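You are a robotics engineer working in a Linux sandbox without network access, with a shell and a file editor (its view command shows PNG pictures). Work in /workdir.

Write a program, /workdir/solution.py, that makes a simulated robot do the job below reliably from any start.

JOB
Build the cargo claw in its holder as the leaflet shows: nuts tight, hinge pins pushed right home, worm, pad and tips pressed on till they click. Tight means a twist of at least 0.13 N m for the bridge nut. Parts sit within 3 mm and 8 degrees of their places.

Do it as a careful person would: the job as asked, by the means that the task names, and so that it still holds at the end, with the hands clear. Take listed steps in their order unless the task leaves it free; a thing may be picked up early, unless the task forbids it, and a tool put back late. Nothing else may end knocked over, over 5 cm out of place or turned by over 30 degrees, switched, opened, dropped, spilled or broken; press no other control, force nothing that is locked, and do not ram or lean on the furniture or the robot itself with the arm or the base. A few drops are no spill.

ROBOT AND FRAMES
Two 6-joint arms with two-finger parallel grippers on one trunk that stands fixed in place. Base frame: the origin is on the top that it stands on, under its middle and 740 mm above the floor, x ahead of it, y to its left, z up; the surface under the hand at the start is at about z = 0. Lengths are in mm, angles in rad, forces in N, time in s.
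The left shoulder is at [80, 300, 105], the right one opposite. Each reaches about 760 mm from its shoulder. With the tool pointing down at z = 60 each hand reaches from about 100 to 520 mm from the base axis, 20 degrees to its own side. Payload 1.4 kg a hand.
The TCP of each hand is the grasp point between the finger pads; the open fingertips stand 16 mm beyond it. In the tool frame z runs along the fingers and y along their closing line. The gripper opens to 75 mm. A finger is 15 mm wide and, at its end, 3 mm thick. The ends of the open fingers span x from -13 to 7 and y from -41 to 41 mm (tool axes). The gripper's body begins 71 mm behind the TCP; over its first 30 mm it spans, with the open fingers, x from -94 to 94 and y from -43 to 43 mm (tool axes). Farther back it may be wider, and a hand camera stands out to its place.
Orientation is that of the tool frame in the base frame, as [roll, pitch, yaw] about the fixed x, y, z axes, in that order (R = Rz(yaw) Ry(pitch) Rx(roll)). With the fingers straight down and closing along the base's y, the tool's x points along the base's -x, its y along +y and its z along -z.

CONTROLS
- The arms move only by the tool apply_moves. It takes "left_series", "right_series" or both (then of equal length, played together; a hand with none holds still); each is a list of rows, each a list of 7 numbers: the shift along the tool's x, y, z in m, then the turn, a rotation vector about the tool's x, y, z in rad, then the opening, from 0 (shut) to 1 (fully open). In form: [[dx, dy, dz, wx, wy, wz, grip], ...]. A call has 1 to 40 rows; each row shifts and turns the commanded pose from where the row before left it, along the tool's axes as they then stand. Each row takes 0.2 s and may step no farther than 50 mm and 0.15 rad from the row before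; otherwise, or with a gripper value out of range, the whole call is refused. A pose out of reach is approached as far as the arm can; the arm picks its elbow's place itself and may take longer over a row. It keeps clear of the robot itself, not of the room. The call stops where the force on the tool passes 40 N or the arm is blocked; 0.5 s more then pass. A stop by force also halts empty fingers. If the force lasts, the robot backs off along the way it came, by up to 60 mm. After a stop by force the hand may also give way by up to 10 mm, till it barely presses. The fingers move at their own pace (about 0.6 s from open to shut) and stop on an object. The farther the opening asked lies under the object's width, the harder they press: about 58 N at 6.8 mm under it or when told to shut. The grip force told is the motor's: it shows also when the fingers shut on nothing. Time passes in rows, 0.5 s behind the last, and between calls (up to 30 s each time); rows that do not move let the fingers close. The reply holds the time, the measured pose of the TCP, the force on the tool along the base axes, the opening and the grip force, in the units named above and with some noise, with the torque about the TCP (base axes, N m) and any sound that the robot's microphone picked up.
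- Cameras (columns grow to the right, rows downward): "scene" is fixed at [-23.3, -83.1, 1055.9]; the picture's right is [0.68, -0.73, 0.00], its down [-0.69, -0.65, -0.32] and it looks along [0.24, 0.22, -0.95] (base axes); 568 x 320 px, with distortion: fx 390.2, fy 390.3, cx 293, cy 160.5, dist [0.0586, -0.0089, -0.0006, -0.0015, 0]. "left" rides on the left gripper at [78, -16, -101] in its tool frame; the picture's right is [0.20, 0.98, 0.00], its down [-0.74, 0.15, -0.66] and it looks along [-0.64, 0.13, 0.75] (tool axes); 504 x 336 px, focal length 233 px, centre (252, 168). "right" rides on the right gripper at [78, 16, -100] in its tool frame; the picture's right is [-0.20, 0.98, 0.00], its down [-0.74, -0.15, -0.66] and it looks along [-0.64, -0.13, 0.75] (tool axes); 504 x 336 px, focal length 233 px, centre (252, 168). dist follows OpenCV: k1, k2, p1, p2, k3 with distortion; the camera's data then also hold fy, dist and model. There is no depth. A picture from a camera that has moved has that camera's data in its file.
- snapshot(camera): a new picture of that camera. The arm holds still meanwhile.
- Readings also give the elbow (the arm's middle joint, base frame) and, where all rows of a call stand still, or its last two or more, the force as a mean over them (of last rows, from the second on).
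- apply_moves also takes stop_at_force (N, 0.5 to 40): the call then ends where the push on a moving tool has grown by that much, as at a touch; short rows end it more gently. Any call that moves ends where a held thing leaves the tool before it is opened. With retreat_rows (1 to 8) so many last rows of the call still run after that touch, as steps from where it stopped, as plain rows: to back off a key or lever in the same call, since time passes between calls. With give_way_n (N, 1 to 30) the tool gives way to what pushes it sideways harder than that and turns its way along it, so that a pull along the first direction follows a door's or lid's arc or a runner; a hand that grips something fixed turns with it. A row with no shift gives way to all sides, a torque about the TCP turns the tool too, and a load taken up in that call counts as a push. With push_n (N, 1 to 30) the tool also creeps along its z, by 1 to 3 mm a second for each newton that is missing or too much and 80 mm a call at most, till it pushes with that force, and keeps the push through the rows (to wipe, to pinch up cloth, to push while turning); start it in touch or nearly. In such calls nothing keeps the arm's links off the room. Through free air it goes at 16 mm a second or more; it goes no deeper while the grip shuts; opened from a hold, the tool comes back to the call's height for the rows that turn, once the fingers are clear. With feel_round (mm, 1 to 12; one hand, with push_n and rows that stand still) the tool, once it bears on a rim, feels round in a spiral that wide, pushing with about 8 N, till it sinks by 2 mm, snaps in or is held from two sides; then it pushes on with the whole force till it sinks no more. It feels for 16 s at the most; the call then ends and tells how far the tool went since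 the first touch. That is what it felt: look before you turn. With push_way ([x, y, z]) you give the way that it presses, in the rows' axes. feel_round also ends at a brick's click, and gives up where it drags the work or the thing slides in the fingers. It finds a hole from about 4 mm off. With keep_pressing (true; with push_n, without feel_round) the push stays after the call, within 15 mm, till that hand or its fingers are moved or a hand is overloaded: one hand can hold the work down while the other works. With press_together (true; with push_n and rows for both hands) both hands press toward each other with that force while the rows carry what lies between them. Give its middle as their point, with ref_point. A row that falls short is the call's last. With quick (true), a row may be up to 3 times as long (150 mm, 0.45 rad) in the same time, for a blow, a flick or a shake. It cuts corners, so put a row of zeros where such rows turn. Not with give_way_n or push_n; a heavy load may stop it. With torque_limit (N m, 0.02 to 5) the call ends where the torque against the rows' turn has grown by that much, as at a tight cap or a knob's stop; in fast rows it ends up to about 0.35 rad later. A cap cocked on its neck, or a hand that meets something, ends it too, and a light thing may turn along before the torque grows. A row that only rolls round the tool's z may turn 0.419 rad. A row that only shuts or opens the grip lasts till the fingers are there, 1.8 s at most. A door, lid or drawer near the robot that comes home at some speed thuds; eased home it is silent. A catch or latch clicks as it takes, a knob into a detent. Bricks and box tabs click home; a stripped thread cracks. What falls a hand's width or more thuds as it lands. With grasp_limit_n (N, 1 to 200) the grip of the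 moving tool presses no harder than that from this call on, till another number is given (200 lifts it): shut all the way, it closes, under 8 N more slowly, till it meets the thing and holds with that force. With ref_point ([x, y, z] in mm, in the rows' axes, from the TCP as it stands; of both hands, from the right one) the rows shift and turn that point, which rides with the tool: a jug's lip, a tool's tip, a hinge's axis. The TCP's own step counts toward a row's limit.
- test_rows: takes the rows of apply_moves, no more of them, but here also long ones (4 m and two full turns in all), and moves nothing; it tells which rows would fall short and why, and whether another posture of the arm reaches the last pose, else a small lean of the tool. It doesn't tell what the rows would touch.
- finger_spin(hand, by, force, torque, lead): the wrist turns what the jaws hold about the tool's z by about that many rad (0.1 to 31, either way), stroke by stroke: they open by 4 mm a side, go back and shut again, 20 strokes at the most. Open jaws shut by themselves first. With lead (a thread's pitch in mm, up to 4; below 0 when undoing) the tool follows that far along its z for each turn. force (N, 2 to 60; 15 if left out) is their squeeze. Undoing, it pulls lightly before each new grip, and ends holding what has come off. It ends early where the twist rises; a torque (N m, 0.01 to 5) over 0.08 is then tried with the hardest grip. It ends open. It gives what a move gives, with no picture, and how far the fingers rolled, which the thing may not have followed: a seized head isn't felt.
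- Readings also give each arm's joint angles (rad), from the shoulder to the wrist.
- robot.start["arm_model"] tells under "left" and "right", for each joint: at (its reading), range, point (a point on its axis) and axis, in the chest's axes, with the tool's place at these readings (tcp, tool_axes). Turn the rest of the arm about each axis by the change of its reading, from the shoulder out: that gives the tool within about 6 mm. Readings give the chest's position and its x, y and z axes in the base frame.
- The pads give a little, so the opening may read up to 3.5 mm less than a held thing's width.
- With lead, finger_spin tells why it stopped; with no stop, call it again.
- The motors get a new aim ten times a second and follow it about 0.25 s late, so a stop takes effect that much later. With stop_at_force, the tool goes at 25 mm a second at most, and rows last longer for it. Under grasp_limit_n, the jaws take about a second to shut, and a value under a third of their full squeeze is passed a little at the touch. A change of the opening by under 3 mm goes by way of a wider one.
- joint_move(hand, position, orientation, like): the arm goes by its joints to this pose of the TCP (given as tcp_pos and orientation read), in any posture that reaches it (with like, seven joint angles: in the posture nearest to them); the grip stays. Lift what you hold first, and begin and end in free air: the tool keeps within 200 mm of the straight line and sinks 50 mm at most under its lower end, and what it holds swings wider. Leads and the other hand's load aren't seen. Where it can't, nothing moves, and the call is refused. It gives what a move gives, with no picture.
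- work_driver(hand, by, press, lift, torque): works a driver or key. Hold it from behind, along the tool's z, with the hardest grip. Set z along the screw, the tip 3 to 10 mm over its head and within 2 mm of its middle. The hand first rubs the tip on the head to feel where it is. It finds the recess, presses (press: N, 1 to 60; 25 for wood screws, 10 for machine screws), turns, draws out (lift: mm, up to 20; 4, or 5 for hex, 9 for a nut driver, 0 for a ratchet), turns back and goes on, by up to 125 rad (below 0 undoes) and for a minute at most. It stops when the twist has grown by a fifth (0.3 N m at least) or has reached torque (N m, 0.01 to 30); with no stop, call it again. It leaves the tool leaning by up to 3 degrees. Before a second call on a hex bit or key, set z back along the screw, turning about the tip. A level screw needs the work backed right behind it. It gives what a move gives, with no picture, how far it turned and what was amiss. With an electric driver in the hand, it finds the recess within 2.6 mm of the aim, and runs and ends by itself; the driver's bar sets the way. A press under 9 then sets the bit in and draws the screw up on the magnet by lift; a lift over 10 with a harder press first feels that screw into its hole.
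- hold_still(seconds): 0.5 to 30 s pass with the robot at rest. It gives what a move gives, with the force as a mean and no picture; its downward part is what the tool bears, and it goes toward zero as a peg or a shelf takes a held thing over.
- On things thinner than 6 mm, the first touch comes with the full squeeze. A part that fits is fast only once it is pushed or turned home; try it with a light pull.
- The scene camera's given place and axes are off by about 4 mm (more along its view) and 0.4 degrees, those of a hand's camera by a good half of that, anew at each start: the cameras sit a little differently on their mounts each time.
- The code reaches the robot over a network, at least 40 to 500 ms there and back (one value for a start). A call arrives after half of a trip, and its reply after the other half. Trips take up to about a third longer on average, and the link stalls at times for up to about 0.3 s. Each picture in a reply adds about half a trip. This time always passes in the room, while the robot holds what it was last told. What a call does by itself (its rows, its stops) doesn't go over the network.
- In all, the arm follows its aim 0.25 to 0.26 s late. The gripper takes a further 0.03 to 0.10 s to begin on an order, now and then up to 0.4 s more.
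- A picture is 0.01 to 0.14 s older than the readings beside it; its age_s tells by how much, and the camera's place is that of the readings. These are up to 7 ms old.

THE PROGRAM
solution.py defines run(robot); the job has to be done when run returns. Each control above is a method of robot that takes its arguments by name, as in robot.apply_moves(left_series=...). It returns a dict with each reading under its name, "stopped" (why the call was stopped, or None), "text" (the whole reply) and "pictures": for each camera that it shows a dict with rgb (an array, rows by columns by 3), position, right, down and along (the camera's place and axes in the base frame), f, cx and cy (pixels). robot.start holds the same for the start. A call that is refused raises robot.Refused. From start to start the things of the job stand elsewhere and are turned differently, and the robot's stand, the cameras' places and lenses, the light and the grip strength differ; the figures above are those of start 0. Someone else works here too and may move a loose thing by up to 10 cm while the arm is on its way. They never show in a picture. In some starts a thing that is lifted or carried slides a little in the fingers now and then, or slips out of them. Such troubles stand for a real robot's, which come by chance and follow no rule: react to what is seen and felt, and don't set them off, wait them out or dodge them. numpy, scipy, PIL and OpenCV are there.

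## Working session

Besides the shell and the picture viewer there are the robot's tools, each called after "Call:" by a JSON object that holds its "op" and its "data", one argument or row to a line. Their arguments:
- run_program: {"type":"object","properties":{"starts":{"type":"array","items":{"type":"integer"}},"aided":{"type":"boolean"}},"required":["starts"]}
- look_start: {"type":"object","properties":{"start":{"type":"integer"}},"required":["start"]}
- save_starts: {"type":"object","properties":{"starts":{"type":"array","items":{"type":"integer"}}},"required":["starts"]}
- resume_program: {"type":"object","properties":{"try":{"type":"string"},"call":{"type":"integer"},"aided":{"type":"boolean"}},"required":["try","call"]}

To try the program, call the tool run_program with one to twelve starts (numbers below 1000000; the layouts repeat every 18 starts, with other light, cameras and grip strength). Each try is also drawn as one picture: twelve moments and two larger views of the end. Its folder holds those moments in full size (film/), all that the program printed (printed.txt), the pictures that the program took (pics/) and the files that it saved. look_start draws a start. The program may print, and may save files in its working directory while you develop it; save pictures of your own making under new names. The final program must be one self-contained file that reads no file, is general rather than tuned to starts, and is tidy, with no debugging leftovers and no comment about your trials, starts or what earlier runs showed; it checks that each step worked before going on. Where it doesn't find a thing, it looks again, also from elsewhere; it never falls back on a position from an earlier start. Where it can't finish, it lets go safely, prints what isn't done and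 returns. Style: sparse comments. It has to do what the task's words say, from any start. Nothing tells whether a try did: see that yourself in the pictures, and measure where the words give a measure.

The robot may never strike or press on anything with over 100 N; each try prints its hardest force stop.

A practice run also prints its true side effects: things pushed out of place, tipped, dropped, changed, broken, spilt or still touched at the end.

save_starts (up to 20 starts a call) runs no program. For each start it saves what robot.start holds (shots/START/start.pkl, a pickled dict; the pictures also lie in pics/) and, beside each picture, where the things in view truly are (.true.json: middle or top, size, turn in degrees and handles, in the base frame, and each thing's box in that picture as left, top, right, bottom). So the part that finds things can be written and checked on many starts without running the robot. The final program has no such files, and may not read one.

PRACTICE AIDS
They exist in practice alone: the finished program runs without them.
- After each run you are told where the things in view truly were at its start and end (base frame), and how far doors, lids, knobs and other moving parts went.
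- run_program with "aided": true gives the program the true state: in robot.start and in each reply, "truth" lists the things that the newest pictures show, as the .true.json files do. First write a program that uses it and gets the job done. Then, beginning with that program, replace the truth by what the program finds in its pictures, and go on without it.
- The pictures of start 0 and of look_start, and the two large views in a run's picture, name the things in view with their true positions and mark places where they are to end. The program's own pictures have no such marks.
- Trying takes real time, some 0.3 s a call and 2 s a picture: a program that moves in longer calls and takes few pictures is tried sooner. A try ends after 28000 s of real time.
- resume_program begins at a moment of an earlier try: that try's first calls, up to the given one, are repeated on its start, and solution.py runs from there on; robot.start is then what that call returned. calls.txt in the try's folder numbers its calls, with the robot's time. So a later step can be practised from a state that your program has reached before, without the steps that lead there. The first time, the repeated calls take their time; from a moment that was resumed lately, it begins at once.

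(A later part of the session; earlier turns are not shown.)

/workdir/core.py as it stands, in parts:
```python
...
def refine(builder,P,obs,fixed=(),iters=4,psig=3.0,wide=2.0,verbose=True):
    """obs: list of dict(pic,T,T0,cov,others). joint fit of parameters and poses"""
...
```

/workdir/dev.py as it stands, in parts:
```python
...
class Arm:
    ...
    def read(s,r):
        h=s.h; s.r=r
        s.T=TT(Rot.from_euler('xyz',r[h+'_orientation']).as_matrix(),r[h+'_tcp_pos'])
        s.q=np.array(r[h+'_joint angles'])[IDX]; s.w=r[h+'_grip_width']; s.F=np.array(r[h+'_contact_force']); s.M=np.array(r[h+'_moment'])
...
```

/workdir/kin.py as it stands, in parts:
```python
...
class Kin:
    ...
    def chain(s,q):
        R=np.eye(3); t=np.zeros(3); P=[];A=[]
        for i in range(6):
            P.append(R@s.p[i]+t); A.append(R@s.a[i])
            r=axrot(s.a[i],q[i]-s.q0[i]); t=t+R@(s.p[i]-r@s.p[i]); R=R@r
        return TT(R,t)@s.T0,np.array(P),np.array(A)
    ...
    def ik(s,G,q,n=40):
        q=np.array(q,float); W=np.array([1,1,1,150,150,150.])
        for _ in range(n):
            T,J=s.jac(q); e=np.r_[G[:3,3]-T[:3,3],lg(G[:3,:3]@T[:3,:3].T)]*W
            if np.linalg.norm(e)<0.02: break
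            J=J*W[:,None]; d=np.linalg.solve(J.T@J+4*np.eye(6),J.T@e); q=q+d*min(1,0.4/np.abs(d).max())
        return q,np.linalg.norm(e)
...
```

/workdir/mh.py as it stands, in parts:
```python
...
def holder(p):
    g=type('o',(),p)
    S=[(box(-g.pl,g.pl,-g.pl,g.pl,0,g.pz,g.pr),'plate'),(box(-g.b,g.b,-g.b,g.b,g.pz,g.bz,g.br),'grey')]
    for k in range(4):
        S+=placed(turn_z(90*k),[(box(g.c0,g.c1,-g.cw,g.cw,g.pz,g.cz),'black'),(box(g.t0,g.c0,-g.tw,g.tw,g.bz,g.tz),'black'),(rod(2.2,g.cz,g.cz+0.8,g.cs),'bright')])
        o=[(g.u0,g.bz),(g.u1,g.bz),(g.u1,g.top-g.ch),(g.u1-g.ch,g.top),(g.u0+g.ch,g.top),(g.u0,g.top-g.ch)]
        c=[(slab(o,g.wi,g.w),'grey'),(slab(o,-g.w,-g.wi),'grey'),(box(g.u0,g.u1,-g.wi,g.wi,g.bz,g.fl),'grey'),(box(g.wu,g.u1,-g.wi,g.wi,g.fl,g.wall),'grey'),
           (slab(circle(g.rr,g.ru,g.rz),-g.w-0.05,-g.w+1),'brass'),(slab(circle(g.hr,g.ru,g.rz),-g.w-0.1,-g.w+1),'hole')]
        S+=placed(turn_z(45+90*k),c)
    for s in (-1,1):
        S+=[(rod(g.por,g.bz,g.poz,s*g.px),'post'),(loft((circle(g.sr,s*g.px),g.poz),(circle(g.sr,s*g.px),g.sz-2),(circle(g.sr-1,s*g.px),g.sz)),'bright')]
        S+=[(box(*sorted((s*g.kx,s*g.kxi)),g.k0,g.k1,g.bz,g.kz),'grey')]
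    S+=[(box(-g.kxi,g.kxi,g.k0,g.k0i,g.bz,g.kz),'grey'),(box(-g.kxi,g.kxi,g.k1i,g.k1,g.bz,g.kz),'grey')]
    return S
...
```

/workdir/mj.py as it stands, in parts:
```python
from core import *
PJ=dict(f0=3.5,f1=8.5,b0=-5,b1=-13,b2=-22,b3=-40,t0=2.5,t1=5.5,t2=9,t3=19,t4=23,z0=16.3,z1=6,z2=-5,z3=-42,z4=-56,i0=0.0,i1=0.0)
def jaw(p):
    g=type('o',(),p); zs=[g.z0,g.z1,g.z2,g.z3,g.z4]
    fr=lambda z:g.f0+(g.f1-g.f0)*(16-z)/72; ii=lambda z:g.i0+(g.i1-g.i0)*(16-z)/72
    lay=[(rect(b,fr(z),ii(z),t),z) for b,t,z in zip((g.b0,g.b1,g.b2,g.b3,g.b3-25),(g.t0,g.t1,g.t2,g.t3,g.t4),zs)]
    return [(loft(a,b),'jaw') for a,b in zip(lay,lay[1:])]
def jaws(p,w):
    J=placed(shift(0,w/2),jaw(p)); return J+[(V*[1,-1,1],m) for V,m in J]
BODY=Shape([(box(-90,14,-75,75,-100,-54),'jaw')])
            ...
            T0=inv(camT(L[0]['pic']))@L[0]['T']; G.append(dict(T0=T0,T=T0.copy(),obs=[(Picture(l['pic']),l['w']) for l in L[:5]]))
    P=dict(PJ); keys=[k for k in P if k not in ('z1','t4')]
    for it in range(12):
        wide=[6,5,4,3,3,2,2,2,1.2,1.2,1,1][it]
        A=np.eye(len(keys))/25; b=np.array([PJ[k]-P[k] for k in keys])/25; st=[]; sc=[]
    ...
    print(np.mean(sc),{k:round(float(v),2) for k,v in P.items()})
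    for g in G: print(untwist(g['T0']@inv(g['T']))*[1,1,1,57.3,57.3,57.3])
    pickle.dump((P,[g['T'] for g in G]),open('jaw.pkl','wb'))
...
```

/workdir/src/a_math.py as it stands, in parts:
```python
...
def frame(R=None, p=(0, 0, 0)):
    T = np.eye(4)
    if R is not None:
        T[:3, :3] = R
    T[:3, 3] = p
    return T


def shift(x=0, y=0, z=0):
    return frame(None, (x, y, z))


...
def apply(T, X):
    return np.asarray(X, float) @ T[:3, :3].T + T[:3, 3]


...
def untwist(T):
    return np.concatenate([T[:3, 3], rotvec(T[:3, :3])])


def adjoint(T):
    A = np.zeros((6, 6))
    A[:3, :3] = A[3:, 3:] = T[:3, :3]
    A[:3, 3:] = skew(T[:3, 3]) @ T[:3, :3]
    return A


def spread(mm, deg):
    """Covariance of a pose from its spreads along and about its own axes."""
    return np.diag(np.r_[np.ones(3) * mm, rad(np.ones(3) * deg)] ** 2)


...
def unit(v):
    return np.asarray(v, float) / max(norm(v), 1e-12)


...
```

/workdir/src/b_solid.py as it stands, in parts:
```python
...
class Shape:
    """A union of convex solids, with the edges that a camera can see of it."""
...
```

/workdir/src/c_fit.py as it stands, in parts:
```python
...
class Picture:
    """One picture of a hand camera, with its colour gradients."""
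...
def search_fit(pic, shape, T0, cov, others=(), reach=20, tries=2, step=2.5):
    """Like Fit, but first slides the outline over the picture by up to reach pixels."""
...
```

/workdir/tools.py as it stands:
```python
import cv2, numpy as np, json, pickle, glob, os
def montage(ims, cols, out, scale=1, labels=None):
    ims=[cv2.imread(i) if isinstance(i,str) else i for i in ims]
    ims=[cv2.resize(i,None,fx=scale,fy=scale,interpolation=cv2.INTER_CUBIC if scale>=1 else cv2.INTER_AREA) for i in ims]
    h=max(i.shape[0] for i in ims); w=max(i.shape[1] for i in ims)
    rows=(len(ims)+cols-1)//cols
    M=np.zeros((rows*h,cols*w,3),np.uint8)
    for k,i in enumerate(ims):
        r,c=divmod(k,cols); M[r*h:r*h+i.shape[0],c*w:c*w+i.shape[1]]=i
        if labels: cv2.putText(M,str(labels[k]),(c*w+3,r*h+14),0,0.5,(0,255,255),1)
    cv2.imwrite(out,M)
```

View /workdir/v/a.png

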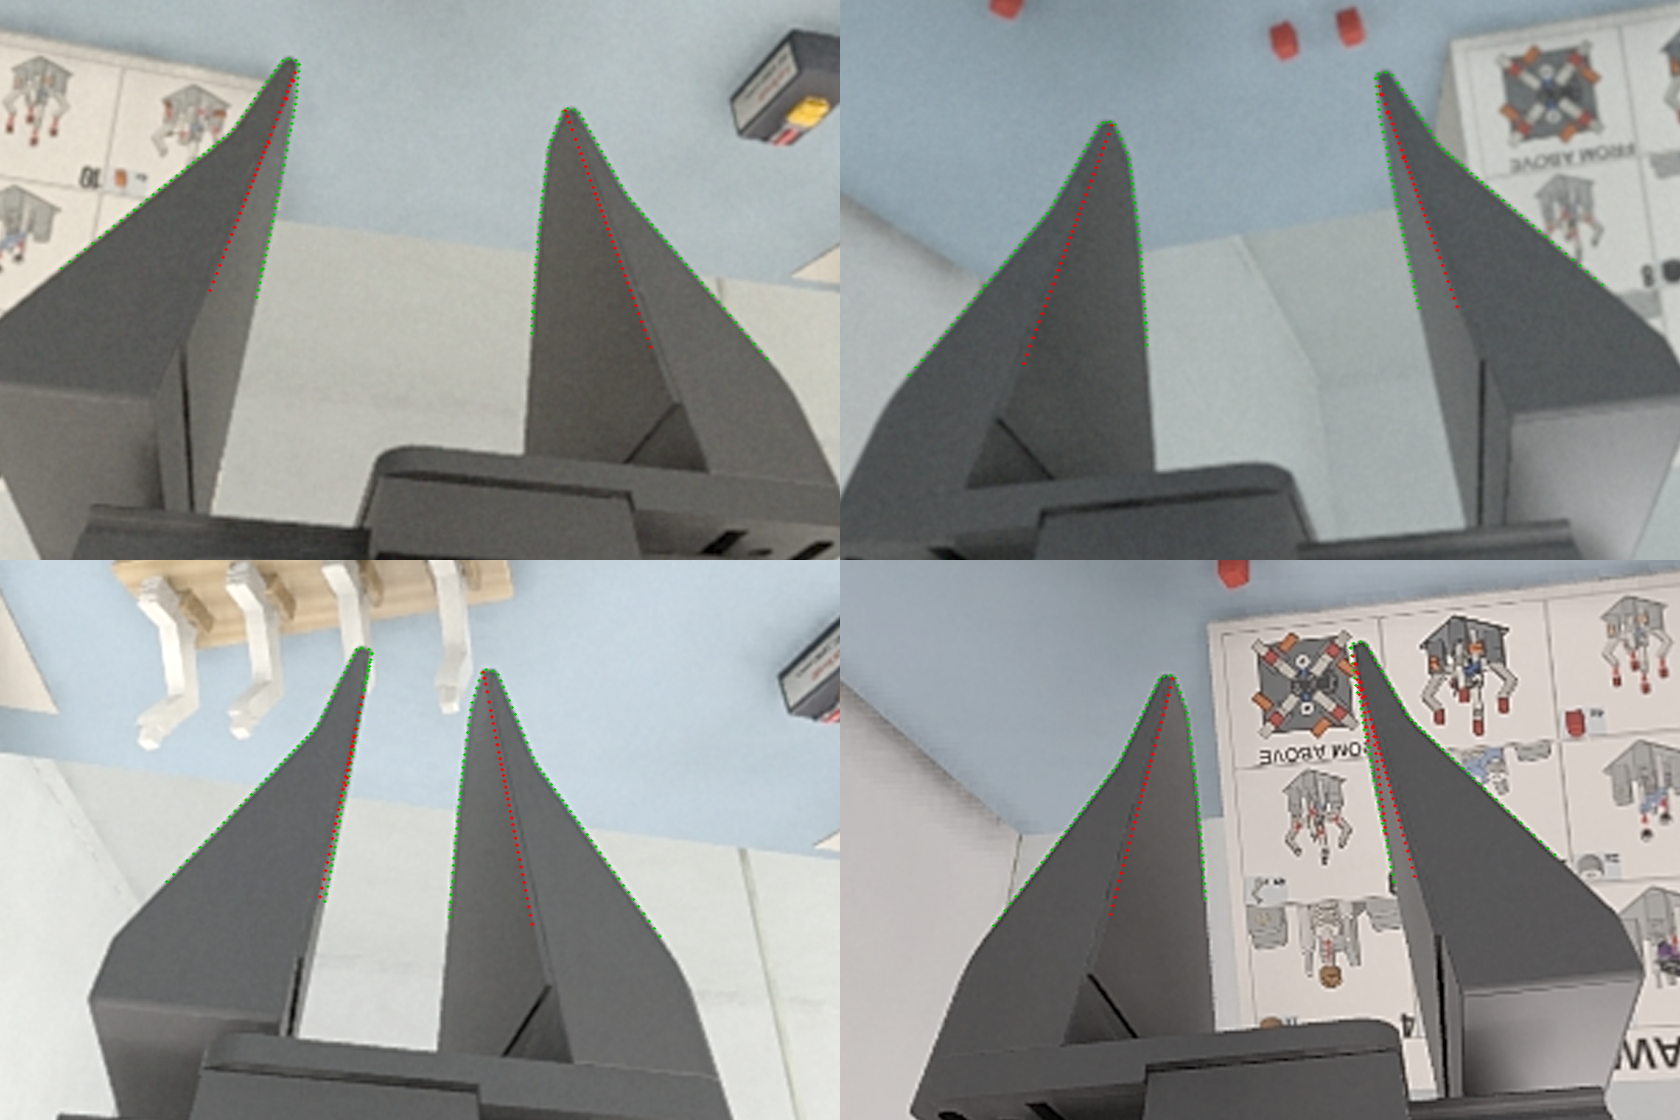

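```bash
cd /workdir; python3 - <<'E'
s=open('mj.py').read()
s=s.replace("PJ=dict(f0=3.5,f1=8.5,b0=-5,b1=-13,b2=-22,b3=-40,t0=2.5,t1=5.5,t2=9,t3=19,t4=23,z0=16.3,z1=6,z2=-5,z3=-42,z4=-56,i0=0.0,i1=0.0)",
"PJ=dict(ft=3.8,f0=6.4,f1=6.3,b0=-5,b1=-8.5,b2=-17.3,b3=-30,t0=2.5,t1=3.3,t2=4.9,t3=7.4,t4=23,z0=16,z1=9,z2=0,z3=-14.3,z4=-51.4,i0=-0.3,i1=3.1)")
s=s.replace("fr=lambda z:g.f0+(g.f1-g.f0)*(16-z)/72;","fr=lambda z:g.ft if z==g.z0 else g.f0+(g.f1-g.f0)*(16-z)/72;").replace("('z1','t4')","('z0','z1','z2','t4')").replace("[6,5,4,3,3,","[5,4,3,3,2,")
s=s.replace("for g in G: print(untwist(g['T0']@inv(g['T']))*[1,1,1,57.3,57.3,57.3])","D=np.array([untwist(g['T0']@inv(g['T']))*[1,1,1,57.3,57.3,57.3] for g in G]); print(D.mean(0),D.std(0))")
open('mj.py','w').write(s)
E
python3 mj.py
cat > calib1.py <<'E'
from mh import *
import mj
from kin import Kin
PJ,JT=pickle.load(open('jaw.pkl','rb')); P=pickle.load(open('h1.pkl','rb')); sh=Shape(holder(P)); HY=pickle.load(open('holders.pkl','rb'))
J75=Shape(mj.jaws(PJ,75)+mj.BODY.solids); out=[]; k=0
for d in sorted(glob.glob('runs/007*')):
    s=int(d.split('start')[1])
    for h in ('left','right'):
        CT=JT[k]; k+=1; sc=[]
        for l in pickle.load(open(f'{d}/{h}.pkl','rb')):
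            if l['tag']!='holder': continue
            pic=Picture(l['pic']); C=l['T']@inv(CT); b=np.array([60,300 if h=='left' else -300,0]); v=unit((C[:3,3]-b)*[1,1,0])
            c=b+v*170+[0,0,250]; C=shift(*c)@frame(rot(rad(4.5)*np.cross(UP,v)))@shift(*-c)@C
            T0=inv(C)@shift(330,HY[s][1],0); A=adjoint(inv(T0)); cov=A@spread(8,2)@A.T
            f=search_fit(pic,sh,T0,cov,[(J75,CT)],reach=35); sc.append(f.score)
            out.append(dict(s=s,h=h,l=l,CT=CT,T=f.T,T0=T0,cov=cov,score=f.score,count=f.count,info=f.info))
        print(s,h,len(sc),np.round(sorted(sc)[:4],2),np.median(sc).round(2))
pickle.dump(out,open('cal1.pkl','wb'))
E
python3 calib1.py
```

```text
0.28002679537512254 {'ft': 5.19, 'f0': 4.79, 'f1': 5.36, 'b0': -4.07, 'b1': -13.15, 'b2': -21.98, 'b3': -31.48, 't0': 2.7, 't1': 4.18, 't2': 5.75, 't3': 7.49, 't4': 23.0, 'z0': 16.0, 'z1': 9.0, 'z2': 0.0, 'z3': -10.34, 'z4': -48.14, 'i0': -0.2, 'i1': 3.33}
[ 0.36 -0.87  2.49  0.05 -0.02  0.04] [1.7  1.24 2.22 0.08 0.15 0.11]
12 left 22 [0.58 0.66 0.66 0.67] 0.71
12 right 22 [0.61 0.61 0.61 0.62] 0.66
13 left 22 [0.66 0.67 0.68 0.68] 0.71
13 right 22 [0.7  0.7  0.7  0.71] 0.74
15 left 22 [0.55 0.62 0.67 0.68] 0.69
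15 right 22 [0.63 0.64 0.64 0.64] 0.67
2 left 22 [0.6  0.62 0.63 0.63] 0.66
2 right 22 [0.56 0.63 0.67 0.68] 0.7
5 left 22 [0.65 0.67 0.68 0.7 ] 0.71
5 right 22 [0.52 0.67 0.69 0.7 ] 0.73
9 left 22 [0.52 0.67 0.68 0.7 ] 0.72
9 right 22 [0.69 0.7  0.72 0.72] 0.74
```

```bash
cd /workdir; python3 - <<'E'
s=open('mj.py').read()
s=s.replace("z0=16,z1=9","z0=14,z1=8")
open('mj.py','w').write(s)
s=open('mh.py').read()
s=s.replace("(box(g.u0,g.u1,-g.wi,g.wi,g.bz,g.fl),'grey'),(box(g.wu,g.u1,-g.wi,g.wi,g.fl,g.wall),'grey'),","(box(g.u0,g.u1,-g.wi,g.wi,g.bz,g.fl),'grey'),(box(g.wu,g.u1,-g.wi,g.wi,g.fl,g.wall),'grey'),(box(g.u0,g.wv,-g.wi,g.wi,g.fl,g.wall2),'grey'),")
s=s.replace("(box(-g.pl,g.pl,-g.pl,g.pl,0,g.pz,g.pr),'plate')","(box(-g.pl,g.pl,-g.pl,g.pl,g.pz-0.2,g.pz,g.pr),'plate')")
open('mh.py','w').write(s)
E
python3 mj.py
cat > calib2.py <<'E'
from mh import *
import mj
PJ,JT=pickle.load(open('jaw.pkl','rb')); P=pickle.load(open('h1.pkl','rb')); P.update(wu=55,wv=37,wall2=P['wall']); D=pickle.load(open('cal1.pkl','rb'))
J75=Shape(mj.jaws(PJ,75)+mj.BODY.solids)
for i,o in enumerate(D): o['CT']=JT[i//22]
obs=[dict(pic=Picture(o['l']['pic']),T=o['T'],T0=o['T0'],cov=o['cov'],others=[(J75,o['CT'])]) for o in D[::3]]
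P=refine(holder,P,obs,fixed=('pl','pz','sc'),iters=5,wide=1.8); pickle.dump(P,open('h2.pkl','wb')); del obs
sh=Shape(holder(P))
for o in D:
    f=Fit(Picture(o['l']['pic']),sh,o['T0'],o['cov'],[(J75,o['CT'])],o['T']); o.update(T=f.T,info=f.info,score=f.score); o['l']['pic']['rgb']=None
pickle.dump(D,open('cal2.pkl','wb'))
E
time python3 calib2.py
cat > calib3.py <<'E'
from core import *
from kin import Kin
from scipy.optimize import least_squares
D=pickle.load(open('cal2.pkl','rb')); HY=pickle.load(open('holders.pkl','rb'))
def torque(K,q):
    T,P,A=K.chain(q)
    pts=[((P[1]+P[2])/2,1.47,1),(P[2]*0.5+P[3]*0.5,0.98,2),(P[4],0.47,3),(P[5],0.4,4),(apply(T,[-44,0,-95]),0.75,5)]
    return np.array([sum(A[j]@np.cross(p-P[j],[0,0,-9.81e-3*m]) for p,m,k in pts if k>=j) for j in range(6)])
for s in sorted({o['s'] for o in D}):
  for h in ('left','right'):
    K=Kin(pickle.load(open(f'shots/{s}/start.pkl','rb'))['arm_model'][h]); O=[o for o in D if o['s']==s and o['h']==h and o['score']>0.58]
    for o in O:
        l=o['l']; o['q']=K.ik(l['T'],l['q'])[0]; o['e']=K.ik(l['cmd'],l['q'])[0]-o['q']; o['tau']=torque(K,o['q']); o['K']=K
        H=shift(330,HY[s][1],0); o['dq']=K.ik(H@inv(o['T'])@o['CT'],o['q'])[0]-o['q']
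    if s in (9,5):
        print(s,h)
        for o in O[:12]: print((o['dq']*1000).round(),o['tau'].round(1),(o['e']*1000).round())
pickle.dump([o for o in D if 'q' in o],open('cal3.pkl','wb'))
E
python3 calib3.py
```

```text
0.2717828003141148 {'ft': 5.95, 'f0': 5.35, 'f1': 5.91, 'b0': -3.74, 'b1': -11.36, 'b2': -19.78, 'b3': -30.6, 't0': 2.62, 't1': 4.05, 't2': 5.46, 't3': 7.45, 't4': 23.0, 'z0': 14.0, 'z1': 8.0, 'z2': 0.0, 'z3': -11.92, 'z4': -49.72, 'i0': -0.34, 'i1': 3.26}
[ 0.36 -0.28  0.91  0.01 -0.02  0.03] [1.71 1.24 2.22 0.08 0.14 0.1 ]
score 0.727 pr=8.61, b=51.55, br=4.33, bz=11.67, c0=52.75, c1=61.31, cw=15.24, cz=16.34, t0=47.12, tw=10.80, tz=15.43, px=26.92, por=5.12, poz=73.99, sr=2.64, sz=95.67, u0=32.97, u1=58.77, w=12.85, wi=6.19, top=70.66, ch=2.85, fl=48.63, wall=54.57, wu=56.88, ru=46.02, rz=60.59, rr=5.08, hr=2.26, kx=13.68, kxi=10.66, k0=-13.76, k0i=-10.91, k1=33.17, k1i=31.39, kz=31.67, cs=56.86, wv=35.69, wall2=54.43
5 left
[-36.  35. -22.  29. -50.  -5.] [ 0.   7.9  6.2  0.9  0.  -0. ] [  6.  22. -23. -29. -10.  39.]
[-32.  39. -32.  76. -47. -18.] [0.  8.6 5.5 0.4 0.1 0. ] [ -7.  26. -27.  58. -31.  -9.]
[-31.  43. -44.  51. -42. -36.] [ 0.   9.4  5.5  0.5  0.2 -0. ] [ -7.  18. -11. -18.   9. -43.]
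[-41.  24.  -4.  16. -26. -20.] [ 0.   8.8  5.6  0.4 -0.1 -0. ] [  3. -27.  23. -27.  44.  -6.]
[-37.  32.  -8.  20. -56. -48.] [ 0.   5.9  5.9  0.9 -0.  -0. ] [ -6. -13.  12. -18. -15. -47.]
[-57.  11.  15.   4. -55.  -6.] [ 0.   5.9  6.   0.8 -0.3 -0. ] [ 10. -15.   6. -13.  35.  59.]
[-38.  23.  -5.  37. -49.  -7.] [ 0.   8.7  5.5  0.4 -0.2 -0. ] [ -6.  23. -28.  36. -20.  35.]
[-42.  22.   5.  12. -53. -51.] [ 0.   7.3  6.   0.8 -0.1 -0. ] [ -7. -19.  10. -23. -16. -46.]
[-42.  28. -13.  41. -55. -49.] [ 0.   8.5  5.7  0.7 -0.   0. ] [ -9.  18. -18.  20. -12. -49.]
[-40.  21.   5.  13. -53.  -0.] [ 0.   7.5  5.8  0.7 -0.1 -0. ] [ -6. -15.   4. -11.  16.  44.]
[-42.  23.   3.  16. -72. -54.] [ 0.   6.3  6.1  0.9  0.  -0. ] [ -7. -16.  13. -25. -33. -41.]
[-50.  21.   2.  26. -55.  -4.] [ 0.   6.5  6.2  1.  -0.  -0. ] [  4.  10.  18. -22.  16.  47.]
5 right
[-46.  45. -17.  32. -27. -30.] [0.  4.8 6.  1.  0.1 0. ] [  9.  19.   6. -27. -17. -14.]
[-57.  21.   4.  32.  -4. -11.] [ 0.   6.4  5.6  0.5 -0.2  0. ] [  7.  22. -30.  33.  36.  56.]
[-54.  32.  -0.  21. -31. -21.] [ 0.   5.5  6.2  1.  -0.1 -0. ] [ -2. -19.  16. -31. -19.  43.]
[-42.  44. -35.  58. -13. -51.] [ 0.   8.4  5.7  0.5 -0.   0. ] [ -9.  12. -16.  16. -14. -51.]
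[-36.  65. -71.  95. -16.  -7.] [0.  9.2 5.5 0.6 0.  0. ] [ -5.  23. -26.  41. -22.  28.]
[-67.  28.   5.  -3. -30. -29.] [ 0.   4.9  6.2  1.  -0.2  0. ] [  3. -19.  20. -44.  30.  39.]
[-54.  32.  -8.  32. -15. -12.] [ 0.   6.7  5.8  0.6 -0.2  0. ] [  3.  16. -21.  20. -19.  48.]
[-44.  39. -14.  17. -21. -40.] [ 0.   7.   6.   0.8 -0.2 -0. ] [ -5.  16. -20. -29.  -1. -27.]
[-60.  22.   8.  31. -16. -56.] [ 0.   6.5  5.7  0.5 -0.2  0. ] [  6. -12. -27.  24. -11. -33.]
[-34.  55. -47.  66. -14. -14.] [ 0.   7.6  5.6  0.4  0.1 -0. ] [ -1.  13. -15.  17. -29.  20.]
[-47.  51. -36.  61. -14. -37.] [0.  7.3 5.9 0.6 0.1 0. ] [  5. -17.   7.  -8. -12. -21.]
[-57.  24.   3.  24.  -9. -45.] [ 0.   7.5  5.8  0.6 -0.2  0. ] [  4.  14.  16. -14.  30. -16.]
9 left
[-31.  23.  -4.  24.  14. -42.] [ 0.   8.2  6.1  0.9 -0.2  0. ] [  7.  24. -28. -13.  23. -22.]
[ -8.  53. -43.  50.  35. -37.] [ 0.   7.8  5.9  0.7  0.2 -0. ] [ -6. -27. -15.  20. -33.  29.]
[-30.  48. -37.  66.  19. -34.] [0.  7.3 6.2 1.  0.2 0. ] [  5. -25.  26. -48. -14. -35.]
[-26.  21.  -4.  29.  30. -48.] [ 0.   8.5  5.7  0.7 -0.1 -0. ] [  7.  21. -20.  13.  12.  24.]
[-32.  27.   0.  24.  19. -38.] [ 0.   5.5  6.1  0.9 -0.1 -0. ] [ -5. -17.  18. -33.  -7. -52.]
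[-25.  20.  -2.  22.  28. -30.] [ 0.   6.9  5.9  0.7 -0.  -0. ] [ -2.  15. -24.  27. -10. -34.]
[-34.  33. -11.  41.  23. -63.] [ 0.   6.2  6.2  1.   0.  -0. ] [  4. -22.  23. -36. -17.  47.]
[-18.  39. -36.  42.  26. -29.] [ 0.   8.8  5.6  0.5  0.  -0. ] [ -3.  15. -13.  21.  12. -49.]
[-32.  33. -13.  36.  22. -67.] [ 0.   6.1  6.   0.9  0.  -0. ] [ 10. -22.  21. -26.   2.  51.]
[-33.  14.   9.  12.  30. -39.] [ 0.   6.8  5.7  0.5 -0.2 -0. ] [  8.  11. -12.  11.  22. -43.]
[-23.  30. -19.  49.  24. -24.] [ 0.   7.6  6.2  1.  -0.  -0. ] [ -7.  21.  14. -36. -15. -51.]
[-25.  32.  -7.  30.  21. -61.] [ 0.   6.5  6.3  1.1  0.  -0. ] [ -6. -22.  22. -24.  -7.  44.]
9 right
[-17.  59. -51.  51.  34. -64.] [ 0.   7.8  5.6  0.5 -0.1  0. ] [  9.  14. -17. -10.  22. -25.]
[ -4.  76. -88.  79.  54. -74.] [ 0.   9.7  5.5  0.4  0.2 -0. ] [ -9.  25. -25.   7. -26.  38.]
[-20.  66. -42.  44.  24. -81.] [ 0.   6.7  6.1  0.8 -0.1 -0. ] [  8. -18.  17. -38.  33.  38.]
[-20.  57. -36.  42.  46. -80.] [ 0.   6.9  5.7  0.6 -0.  -0. ] [  6.  23. -34.  37. -20.  46.]
[ -8.  69. -65.  62.  47. -48.] [ 0.   8.1  5.5  0.3  0.2 -0. ] [ -3.  12. -11.   6. -16. -49.]
[-17.  64. -24.  31.  30. -85.] [ 0.   4.4  6.1  0.9  0.1 -0. ] [ -5. -16.  16. -26.  13.  45.]
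[ -29.   47.  -18.   23.   23. -101.] [ 0.   6.4  5.9  0.8 -0.2 -0. ] [  4.  17. -31.  30.  30.  50.]
[-23.  57. -20.  19.  25. -71.] [ 0.   4.4  6.1  0.9 -0.2  0. ] [-10. -20.  16. -21.   4. -53.]
[-10.  65. -53.  53.  34. -58.] [ 0.   7.7  6.   0.9 -0.1  0. ] [-10.  16. -17.  17. -17. -50.]
[-11.  61. -52.  48.  32. -86.] [ 0.   7.9  5.8  0.6 -0.1  0. ] [ -8.  15. -15.  12.  16.  41.]
[-26.  54. -40.  38.  39. -85.] [ 0.   8.   5.6  0.4 -0.2  0. ] [ 5. 20. 13. 13. 19. 54.]
[-19.  54. -29.  34.  44. -61.] [ 0.   6.9  5.6  0.4 -0.2  0. ] [ -8. -22.  20. -15. -23. -48.]
real	0m22.893s
user	0m43.209s
sys	0m1.532s
```

```bash
cd /workdir && ls -la && cat src/a_math.py src/b_solid.py
```

```text
total 134496
drwxr-xr-x  9 agent agent      4096 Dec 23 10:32 .
drwxr-xr-x 22 root  root       4096 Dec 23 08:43 ..
drwxr-xr-x  2 agent agent      4096 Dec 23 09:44 __pycache__
-rw-r--r--  1 agent agent      2841 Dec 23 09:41 ba0.py
-rw-r--r--  1 agent agent 135253479 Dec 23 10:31 cal1.pkl
-rw-r--r--  1 agent agent   1119707 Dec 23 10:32 cal2.pkl
-rw-r--r--  1 agent agent   1218865 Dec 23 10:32 cal3.pkl
-rw-r--r--  1 agent agent      1087 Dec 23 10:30 calib1.py
-rw-r--r--  1 agent agent       699 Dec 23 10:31 calib2.py
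-rw-r--r--  1 agent agent      1052 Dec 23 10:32 calib3.py
-rw-r--r--  1 agent agent      2471 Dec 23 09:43 core.py
-rw-r--r--  1 agent agent      1157 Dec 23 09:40 crop1.py
-rw-r--r--  1 agent agent      3101 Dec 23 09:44 dev.py
-rw-r--r--  1 agent agent      1054 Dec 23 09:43 findh.py
-rw-r--r--  1 agent agent       453 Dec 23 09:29 geo.py
-rw-r--r--  1 agent agent      4608 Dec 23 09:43 h0.pkl
-rw-r--r--  1 agent agent      1058 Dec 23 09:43 h1.pkl
-rw-r--r--  1 agent agent      1109 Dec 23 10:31 h2.pkl
-rw-r--r--  1 agent agent      1200 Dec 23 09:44 holders.pkl
-rw-r--r--  1 agent agent      2447 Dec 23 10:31 jaw.pkl
-rw-r--r--  1 agent agent      1550 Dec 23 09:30 kin.py
-rw-r--r--  1 agent agent      2364 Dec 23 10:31 mh.py
-rw-r--r--  1 agent agent      2712 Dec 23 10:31 mj.py
drwxr-xr-x  2 agent agent      4096 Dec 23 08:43 pics
drwxr-xr-x 13 agent agent      4096 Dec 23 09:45 runs
drwxr-xr-x 20 agent agent      4096 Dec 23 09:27 shots
-rw-r--r--  1 agent agent      2122 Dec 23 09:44 solution.py
drwxr-xr-x  2 agent agent      4096 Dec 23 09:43 src
drwxr-xr-x  3 agent agent      4096 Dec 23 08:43 start0
-rw-r--r--  1 agent agent       638 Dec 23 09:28 tools.py
-rw-r--r--  1 agent agent      1699 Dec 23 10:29 tri.py
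drwxr-xr-x  2 agent agent      4096 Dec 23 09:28 v
import itertools

import cv2
import numpy as np
from numpy.linalg import inv, norm
from scipy.spatial import ConvexHull
from scipy.spatial.transform import Rotation

cv2.setNumThreads(1)
rad = np.radians
UP = np.array([0.0, 0.0, 1.0])


# ---------------------------------------------------------------- frames

def skew(v):
    return np.array([[0, -v[2], v[1]], [v[2], 0, -v[0]], [-v[1], v[0], 0]], float)


def rot(v):
    t = norm(v)
    if t < 1e-12:
        return np.eye(3)
    K = skew(np.asarray(v) / t)
    return np.eye(3) + np.sin(t) * K + (1 - np.cos(t)) * K @ K


def rotvec(R):
    w = np.array([R[2, 1] - R[1, 2], R[0, 2] - R[2, 0], R[1, 0] - R[0, 1]]) / 2
    s, c = norm(w), (R[0, 0] + R[1, 1] + R[2, 2] - 1) / 2
    if c < -0.95:
        return Rotation.from_matrix(R).as_rotvec()
    return w if s < 1e-9 else w * np.arctan2(s, c) / s


def frame(R=None, p=(0, 0, 0)):
    T = np.eye(4)
    if R is not None:
        T[:3, :3] = R
    T[:3, 3] = p
    return T


def shift(x=0, y=0, z=0):
    return frame(None, (x, y, z))


def turn_x(deg):
    return frame(rot([rad(deg), 0, 0]))


def turn_y(deg):
    return frame(rot([0, rad(deg), 0]))


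def turn_z(deg):
    return frame(rot([0, 0, rad(deg)]))


def moved(T, d):
    return frame(T[:3, :3], T[:3, 3] + d)


def apply(T, X):
    return np.asarray(X, float) @ T[:3, :3].T + T[:3, 3]


def twist(x):
    return frame(rot(x[3:]), x[:3])


def untwist(T):
    return np.concatenate([T[:3, 3], rotvec(T[:3, :3])])


def adjoint(T):
    A = np.zeros((6, 6))
    A[:3, :3] = A[3:, 3:] = T[:3, :3]
    A[:3, 3:] = skew(T[:3, 3]) @ T[:3, :3]
    return A


def spread(mm, deg):
    """Covariance of a pose from its spreads along and about its own axes."""
    return np.diag(np.r_[np.ones(3) * mm, rad(np.ones(3) * deg)] ** 2)


def yaw_of(T):
    return np.degrees(np.arctan2(T[1, 0], T[0, 0]))


def wrap(deg, period=360):
    return (deg + period / 2) % period - period / 2


def unit(v):
    return np.asarray(v, float) / max(norm(v), 1e-12)


def angle(a, b):
    return np.degrees(np.arccos(np.clip(unit(a) @ unit(b), -1, 1)))
# ---------------------------------------------------------------- shapes made of convex solids

# Typical colour of each material, and whether its brightness can be relied on.
MATERIALS = {
    "table": ((118, 138, 153), 1), "plate": ((165, 163, 163), 0), "grey": ((72, 73, 76), 1),
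    "black": ((42, 42, 43), 1), "hole": ((22, 22, 24), 1), "steel": ((170, 172, 175), 0),
    "post": ((95, 98, 103), 0), "brass": ((130, 100, 50), 0), "red": ((140, 38, 32), 1),
    "orange": ((170, 82, 14), 1), "blue": ((45, 85, 160), 1), "purple": ((75, 35, 115), 1),
    "cream": ((160, 155, 140), 0), "white": ((160, 159, 153), 0), "wood": ((140, 112, 75), 0),
    "jaw": ((48, 48, 48), 1), "bright": ((215, 215, 215), 1), "mirror": ((130, 145, 158), 0),
}
MATERIAL = {name: k for k, name in enumerate(MATERIALS)}
CHANNELS = np.array([[1 / 3, 1 / 3, 1 / 3], [0.6, 0, -0.6], [-0.35, 0.7, -0.35]], np.float32)
COLOUR = np.array([c for c, _ in MATERIALS.values()]) @ CHANNELS.T
STEADY = np.array([s for _, s in MATERIALS.values()], bool)


def loft(*layers):
    """Vertices of a convex solid from (outline, height) layers."""
    return np.vstack([np.c_[outline, np.full(len(outline), z)] for outline, z in layers])


def circle(r, x=0, y=0, n=24):
    a = np.arange(n) * 2 * np.pi / n
    return np.c_[x + 1.003 * r * np.cos(a), y + 1.003 * r * np.sin(a)]


def rect(x0, x1, y0, y1, r=0):
    if not r:
        return np.array([[x0, y0], [x1, y0], [x1, y1], [x0, y1]], float)
    corners = ((x1 - r, y1 - r), (x0 + r, y1 - r), (x0 + r, y0 + r), (x1 - r, y0 + r))
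    return np.array([[x + r * np.cos(a), y + r * np.sin(a)] for k, (x, y) in enumerate(corners)
                     for a in rad(90 * k + np.linspace(0, 90, 5))])


def box(x0, x1, y0, y1, z0, z1, r=0):
    return loft((rect(x0, x1, y0, y1, r), z0), (rect(x0, x1, y0, y1, r), z1))


def rod(r, z0, z1, x=0, y=0):
    return loft((circle(r, x, y), z0), (circle(r, x, y), z1))


def slab(outline, y0, y1):
    """An outline in the x-z plane, drawn out along y."""
    return loft((np.array(outline, float), y0), (np.array(outline, float), y1))[:, [0, 2, 1]]


def placed(T, solids):
    return [(apply(T, V), material) for V, material in solids]


class Shape:
    """A union of convex solids, with the edges that a camera can see of it."""

    def __init__(self, solids):
        self.solids = solids
        self.V = np.vstack([V for V, _ in solids])
        self.material = np.array([MATERIAL[m] for _, m in solids])
        planes, ends, normals, owner, first = [], [], [], [], 0
        for k, (V, _) in enumerate(solids):
            hull = ConvexHull(V)
            eq = hull.equations
            planes.append(eq[np.unique(eq.round(4) + 0.0, axis=0, return_index=True)[1]])
            for a, b in zip(*np.nonzero(hull.neighbors > np.arange(len(eq))[:, None])):
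                pair = eq[[a, hull.neighbors[a, b]], :3]
                if pair[0] @ pair[1] < 0.99999:
                    ends.append(np.delete(hull.simplices[a], b) + first)
                    normals.append(pair)
                    owner.append(k)
            first += len(V)
        self.ends, self.normals, self.owner = np.array(ends), np.array(normals), np.array(owner)
        self.sharp = (self.normals[:, 0] * self.normals[:, 1]).sum(1) < 0.88
        self.count = np.array([len(p) for p in planes])
        self.first = np.cumsum(self.count) - self.count
        self.planes = np.vstack(planes)
        self.low = np.array([V.min(0) for V, _ in solids])
        self.high = np.array([V.max(0) for V, _ in solids])
        self.middle = (self.low + self.high) / 2
        self.radius = norm(self.high - self.low, axis=1) / 2

    def _faces_of(self, body):
        n = self.count[body]
        starts = np.cumsum(n) - n
        return np.arange(n.sum()) + np.repeat(self.first[body] - starts, n), n, starts

    def cast(self, T, rays):
        """Depth, solid and normal of the first hits of camera rays; T places the shape in the camera."""
        eye, D = -T[:3, :3].T @ T[:3, 3], rays @ T[:3, :3]
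        C = self.middle - eye
        reach = np.sqrt(np.maximum((C * C).sum(1) - self.radius ** 2, 0))
        reach[reach == 0] = -np.inf
        ray, body = np.nonzero((D / norm(D, axis=1)[:, None]) @ C.T > reach)
        depth, solid, normal = np.full(len(D), np.inf), np.zeros(len(D), int), np.zeros((len(D), 3))
        if not len(ray):
            return depth, solid, normal
        face, n, starts = self._faces_of(body)
        slope = np.einsum("ij,ij->i", self.planes[face, :3], np.repeat(D[ray], n, axis=0)) + 1e-12
        t = -(self.planes[:, :3] @ eye + self.planes[:, 3])[face] / slope
        enter = np.where(slope < 0, t, -np.inf)
        near = np.maximum.reduceat(enter, starts)
        far = np.minimum.reduceat(np.where(slope > 0, t, np.inf), starts)
        entry = np.maximum.reduceat(np.where(enter == np.repeat(near, n), face, 0), starts)
        hit = np.flatnonzero((near < far) & (near > 5))
        hit = hit[np.argsort(-near[hit])]
        depth[ray[hit]], solid[ray[hit]] = near[hit], body[hit]
        normal[ray[hit]] = self.planes[entry[hit], :3] @ T[:3, :3].T
        return depth, solid, normal

    def distance(self, X, limit=20.0):
        """Least signed distance of points from the shape (never overestimated), up to limit."""
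        X = X[((X > self.low.min(0) - limit) & (X < self.high.max(0) + limit)).all(1)]
        outside = np.maximum(np.maximum(self.low - X[:, None], X[:, None] - self.high), 0)
        outside = np.sqrt((outside * outside).sum(2))
        point, body = np.nonzero(outside < limit)
        if not len(point):
            return limit
        face, n, starts = self._faces_of(body)
        d = np.einsum("ij,ij->i", self.planes[face, :3], np.repeat(X[point], n, axis=0)) + self.planes[face, 3]
        d = np.maximum.reduceat(d, starts)
        return min(limit, np.where(d > 0, np.maximum(d, outside[point, body]), d).min())

    def edge_points(self, T, focal, step):
        """Edge numbers and fractions of points about step pixels apart on edges that face the camera."""
        eye = -T[:3, :3].T @ T[:3, 3]
        A, B = self.V[self.ends[:, 0]], self.V[self.ends[:, 1]]
        front = np.einsum("ekj,ej->ek", self.normals, eye - A) > 0
        edge = np.flatnonzero((front[:, 0] != front[:, 1]) | (front[:, 0] & self.sharp))
        view = (A[edge] + B[edge]) / 2 - eye
        length = focal * norm(np.cross(B[edge] - A[edge], view), axis=1) / (view * view).sum(1)
        n = np.floor(np.minimum(length / step, 200) + edge * 0.618 % 1).astype(int)
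        k = np.arange(n.sum()) - np.repeat(np.cumsum(n) - n, n)
        return np.repeat(edge, n), (k + 0.5) / np.repeat(n, n)
```

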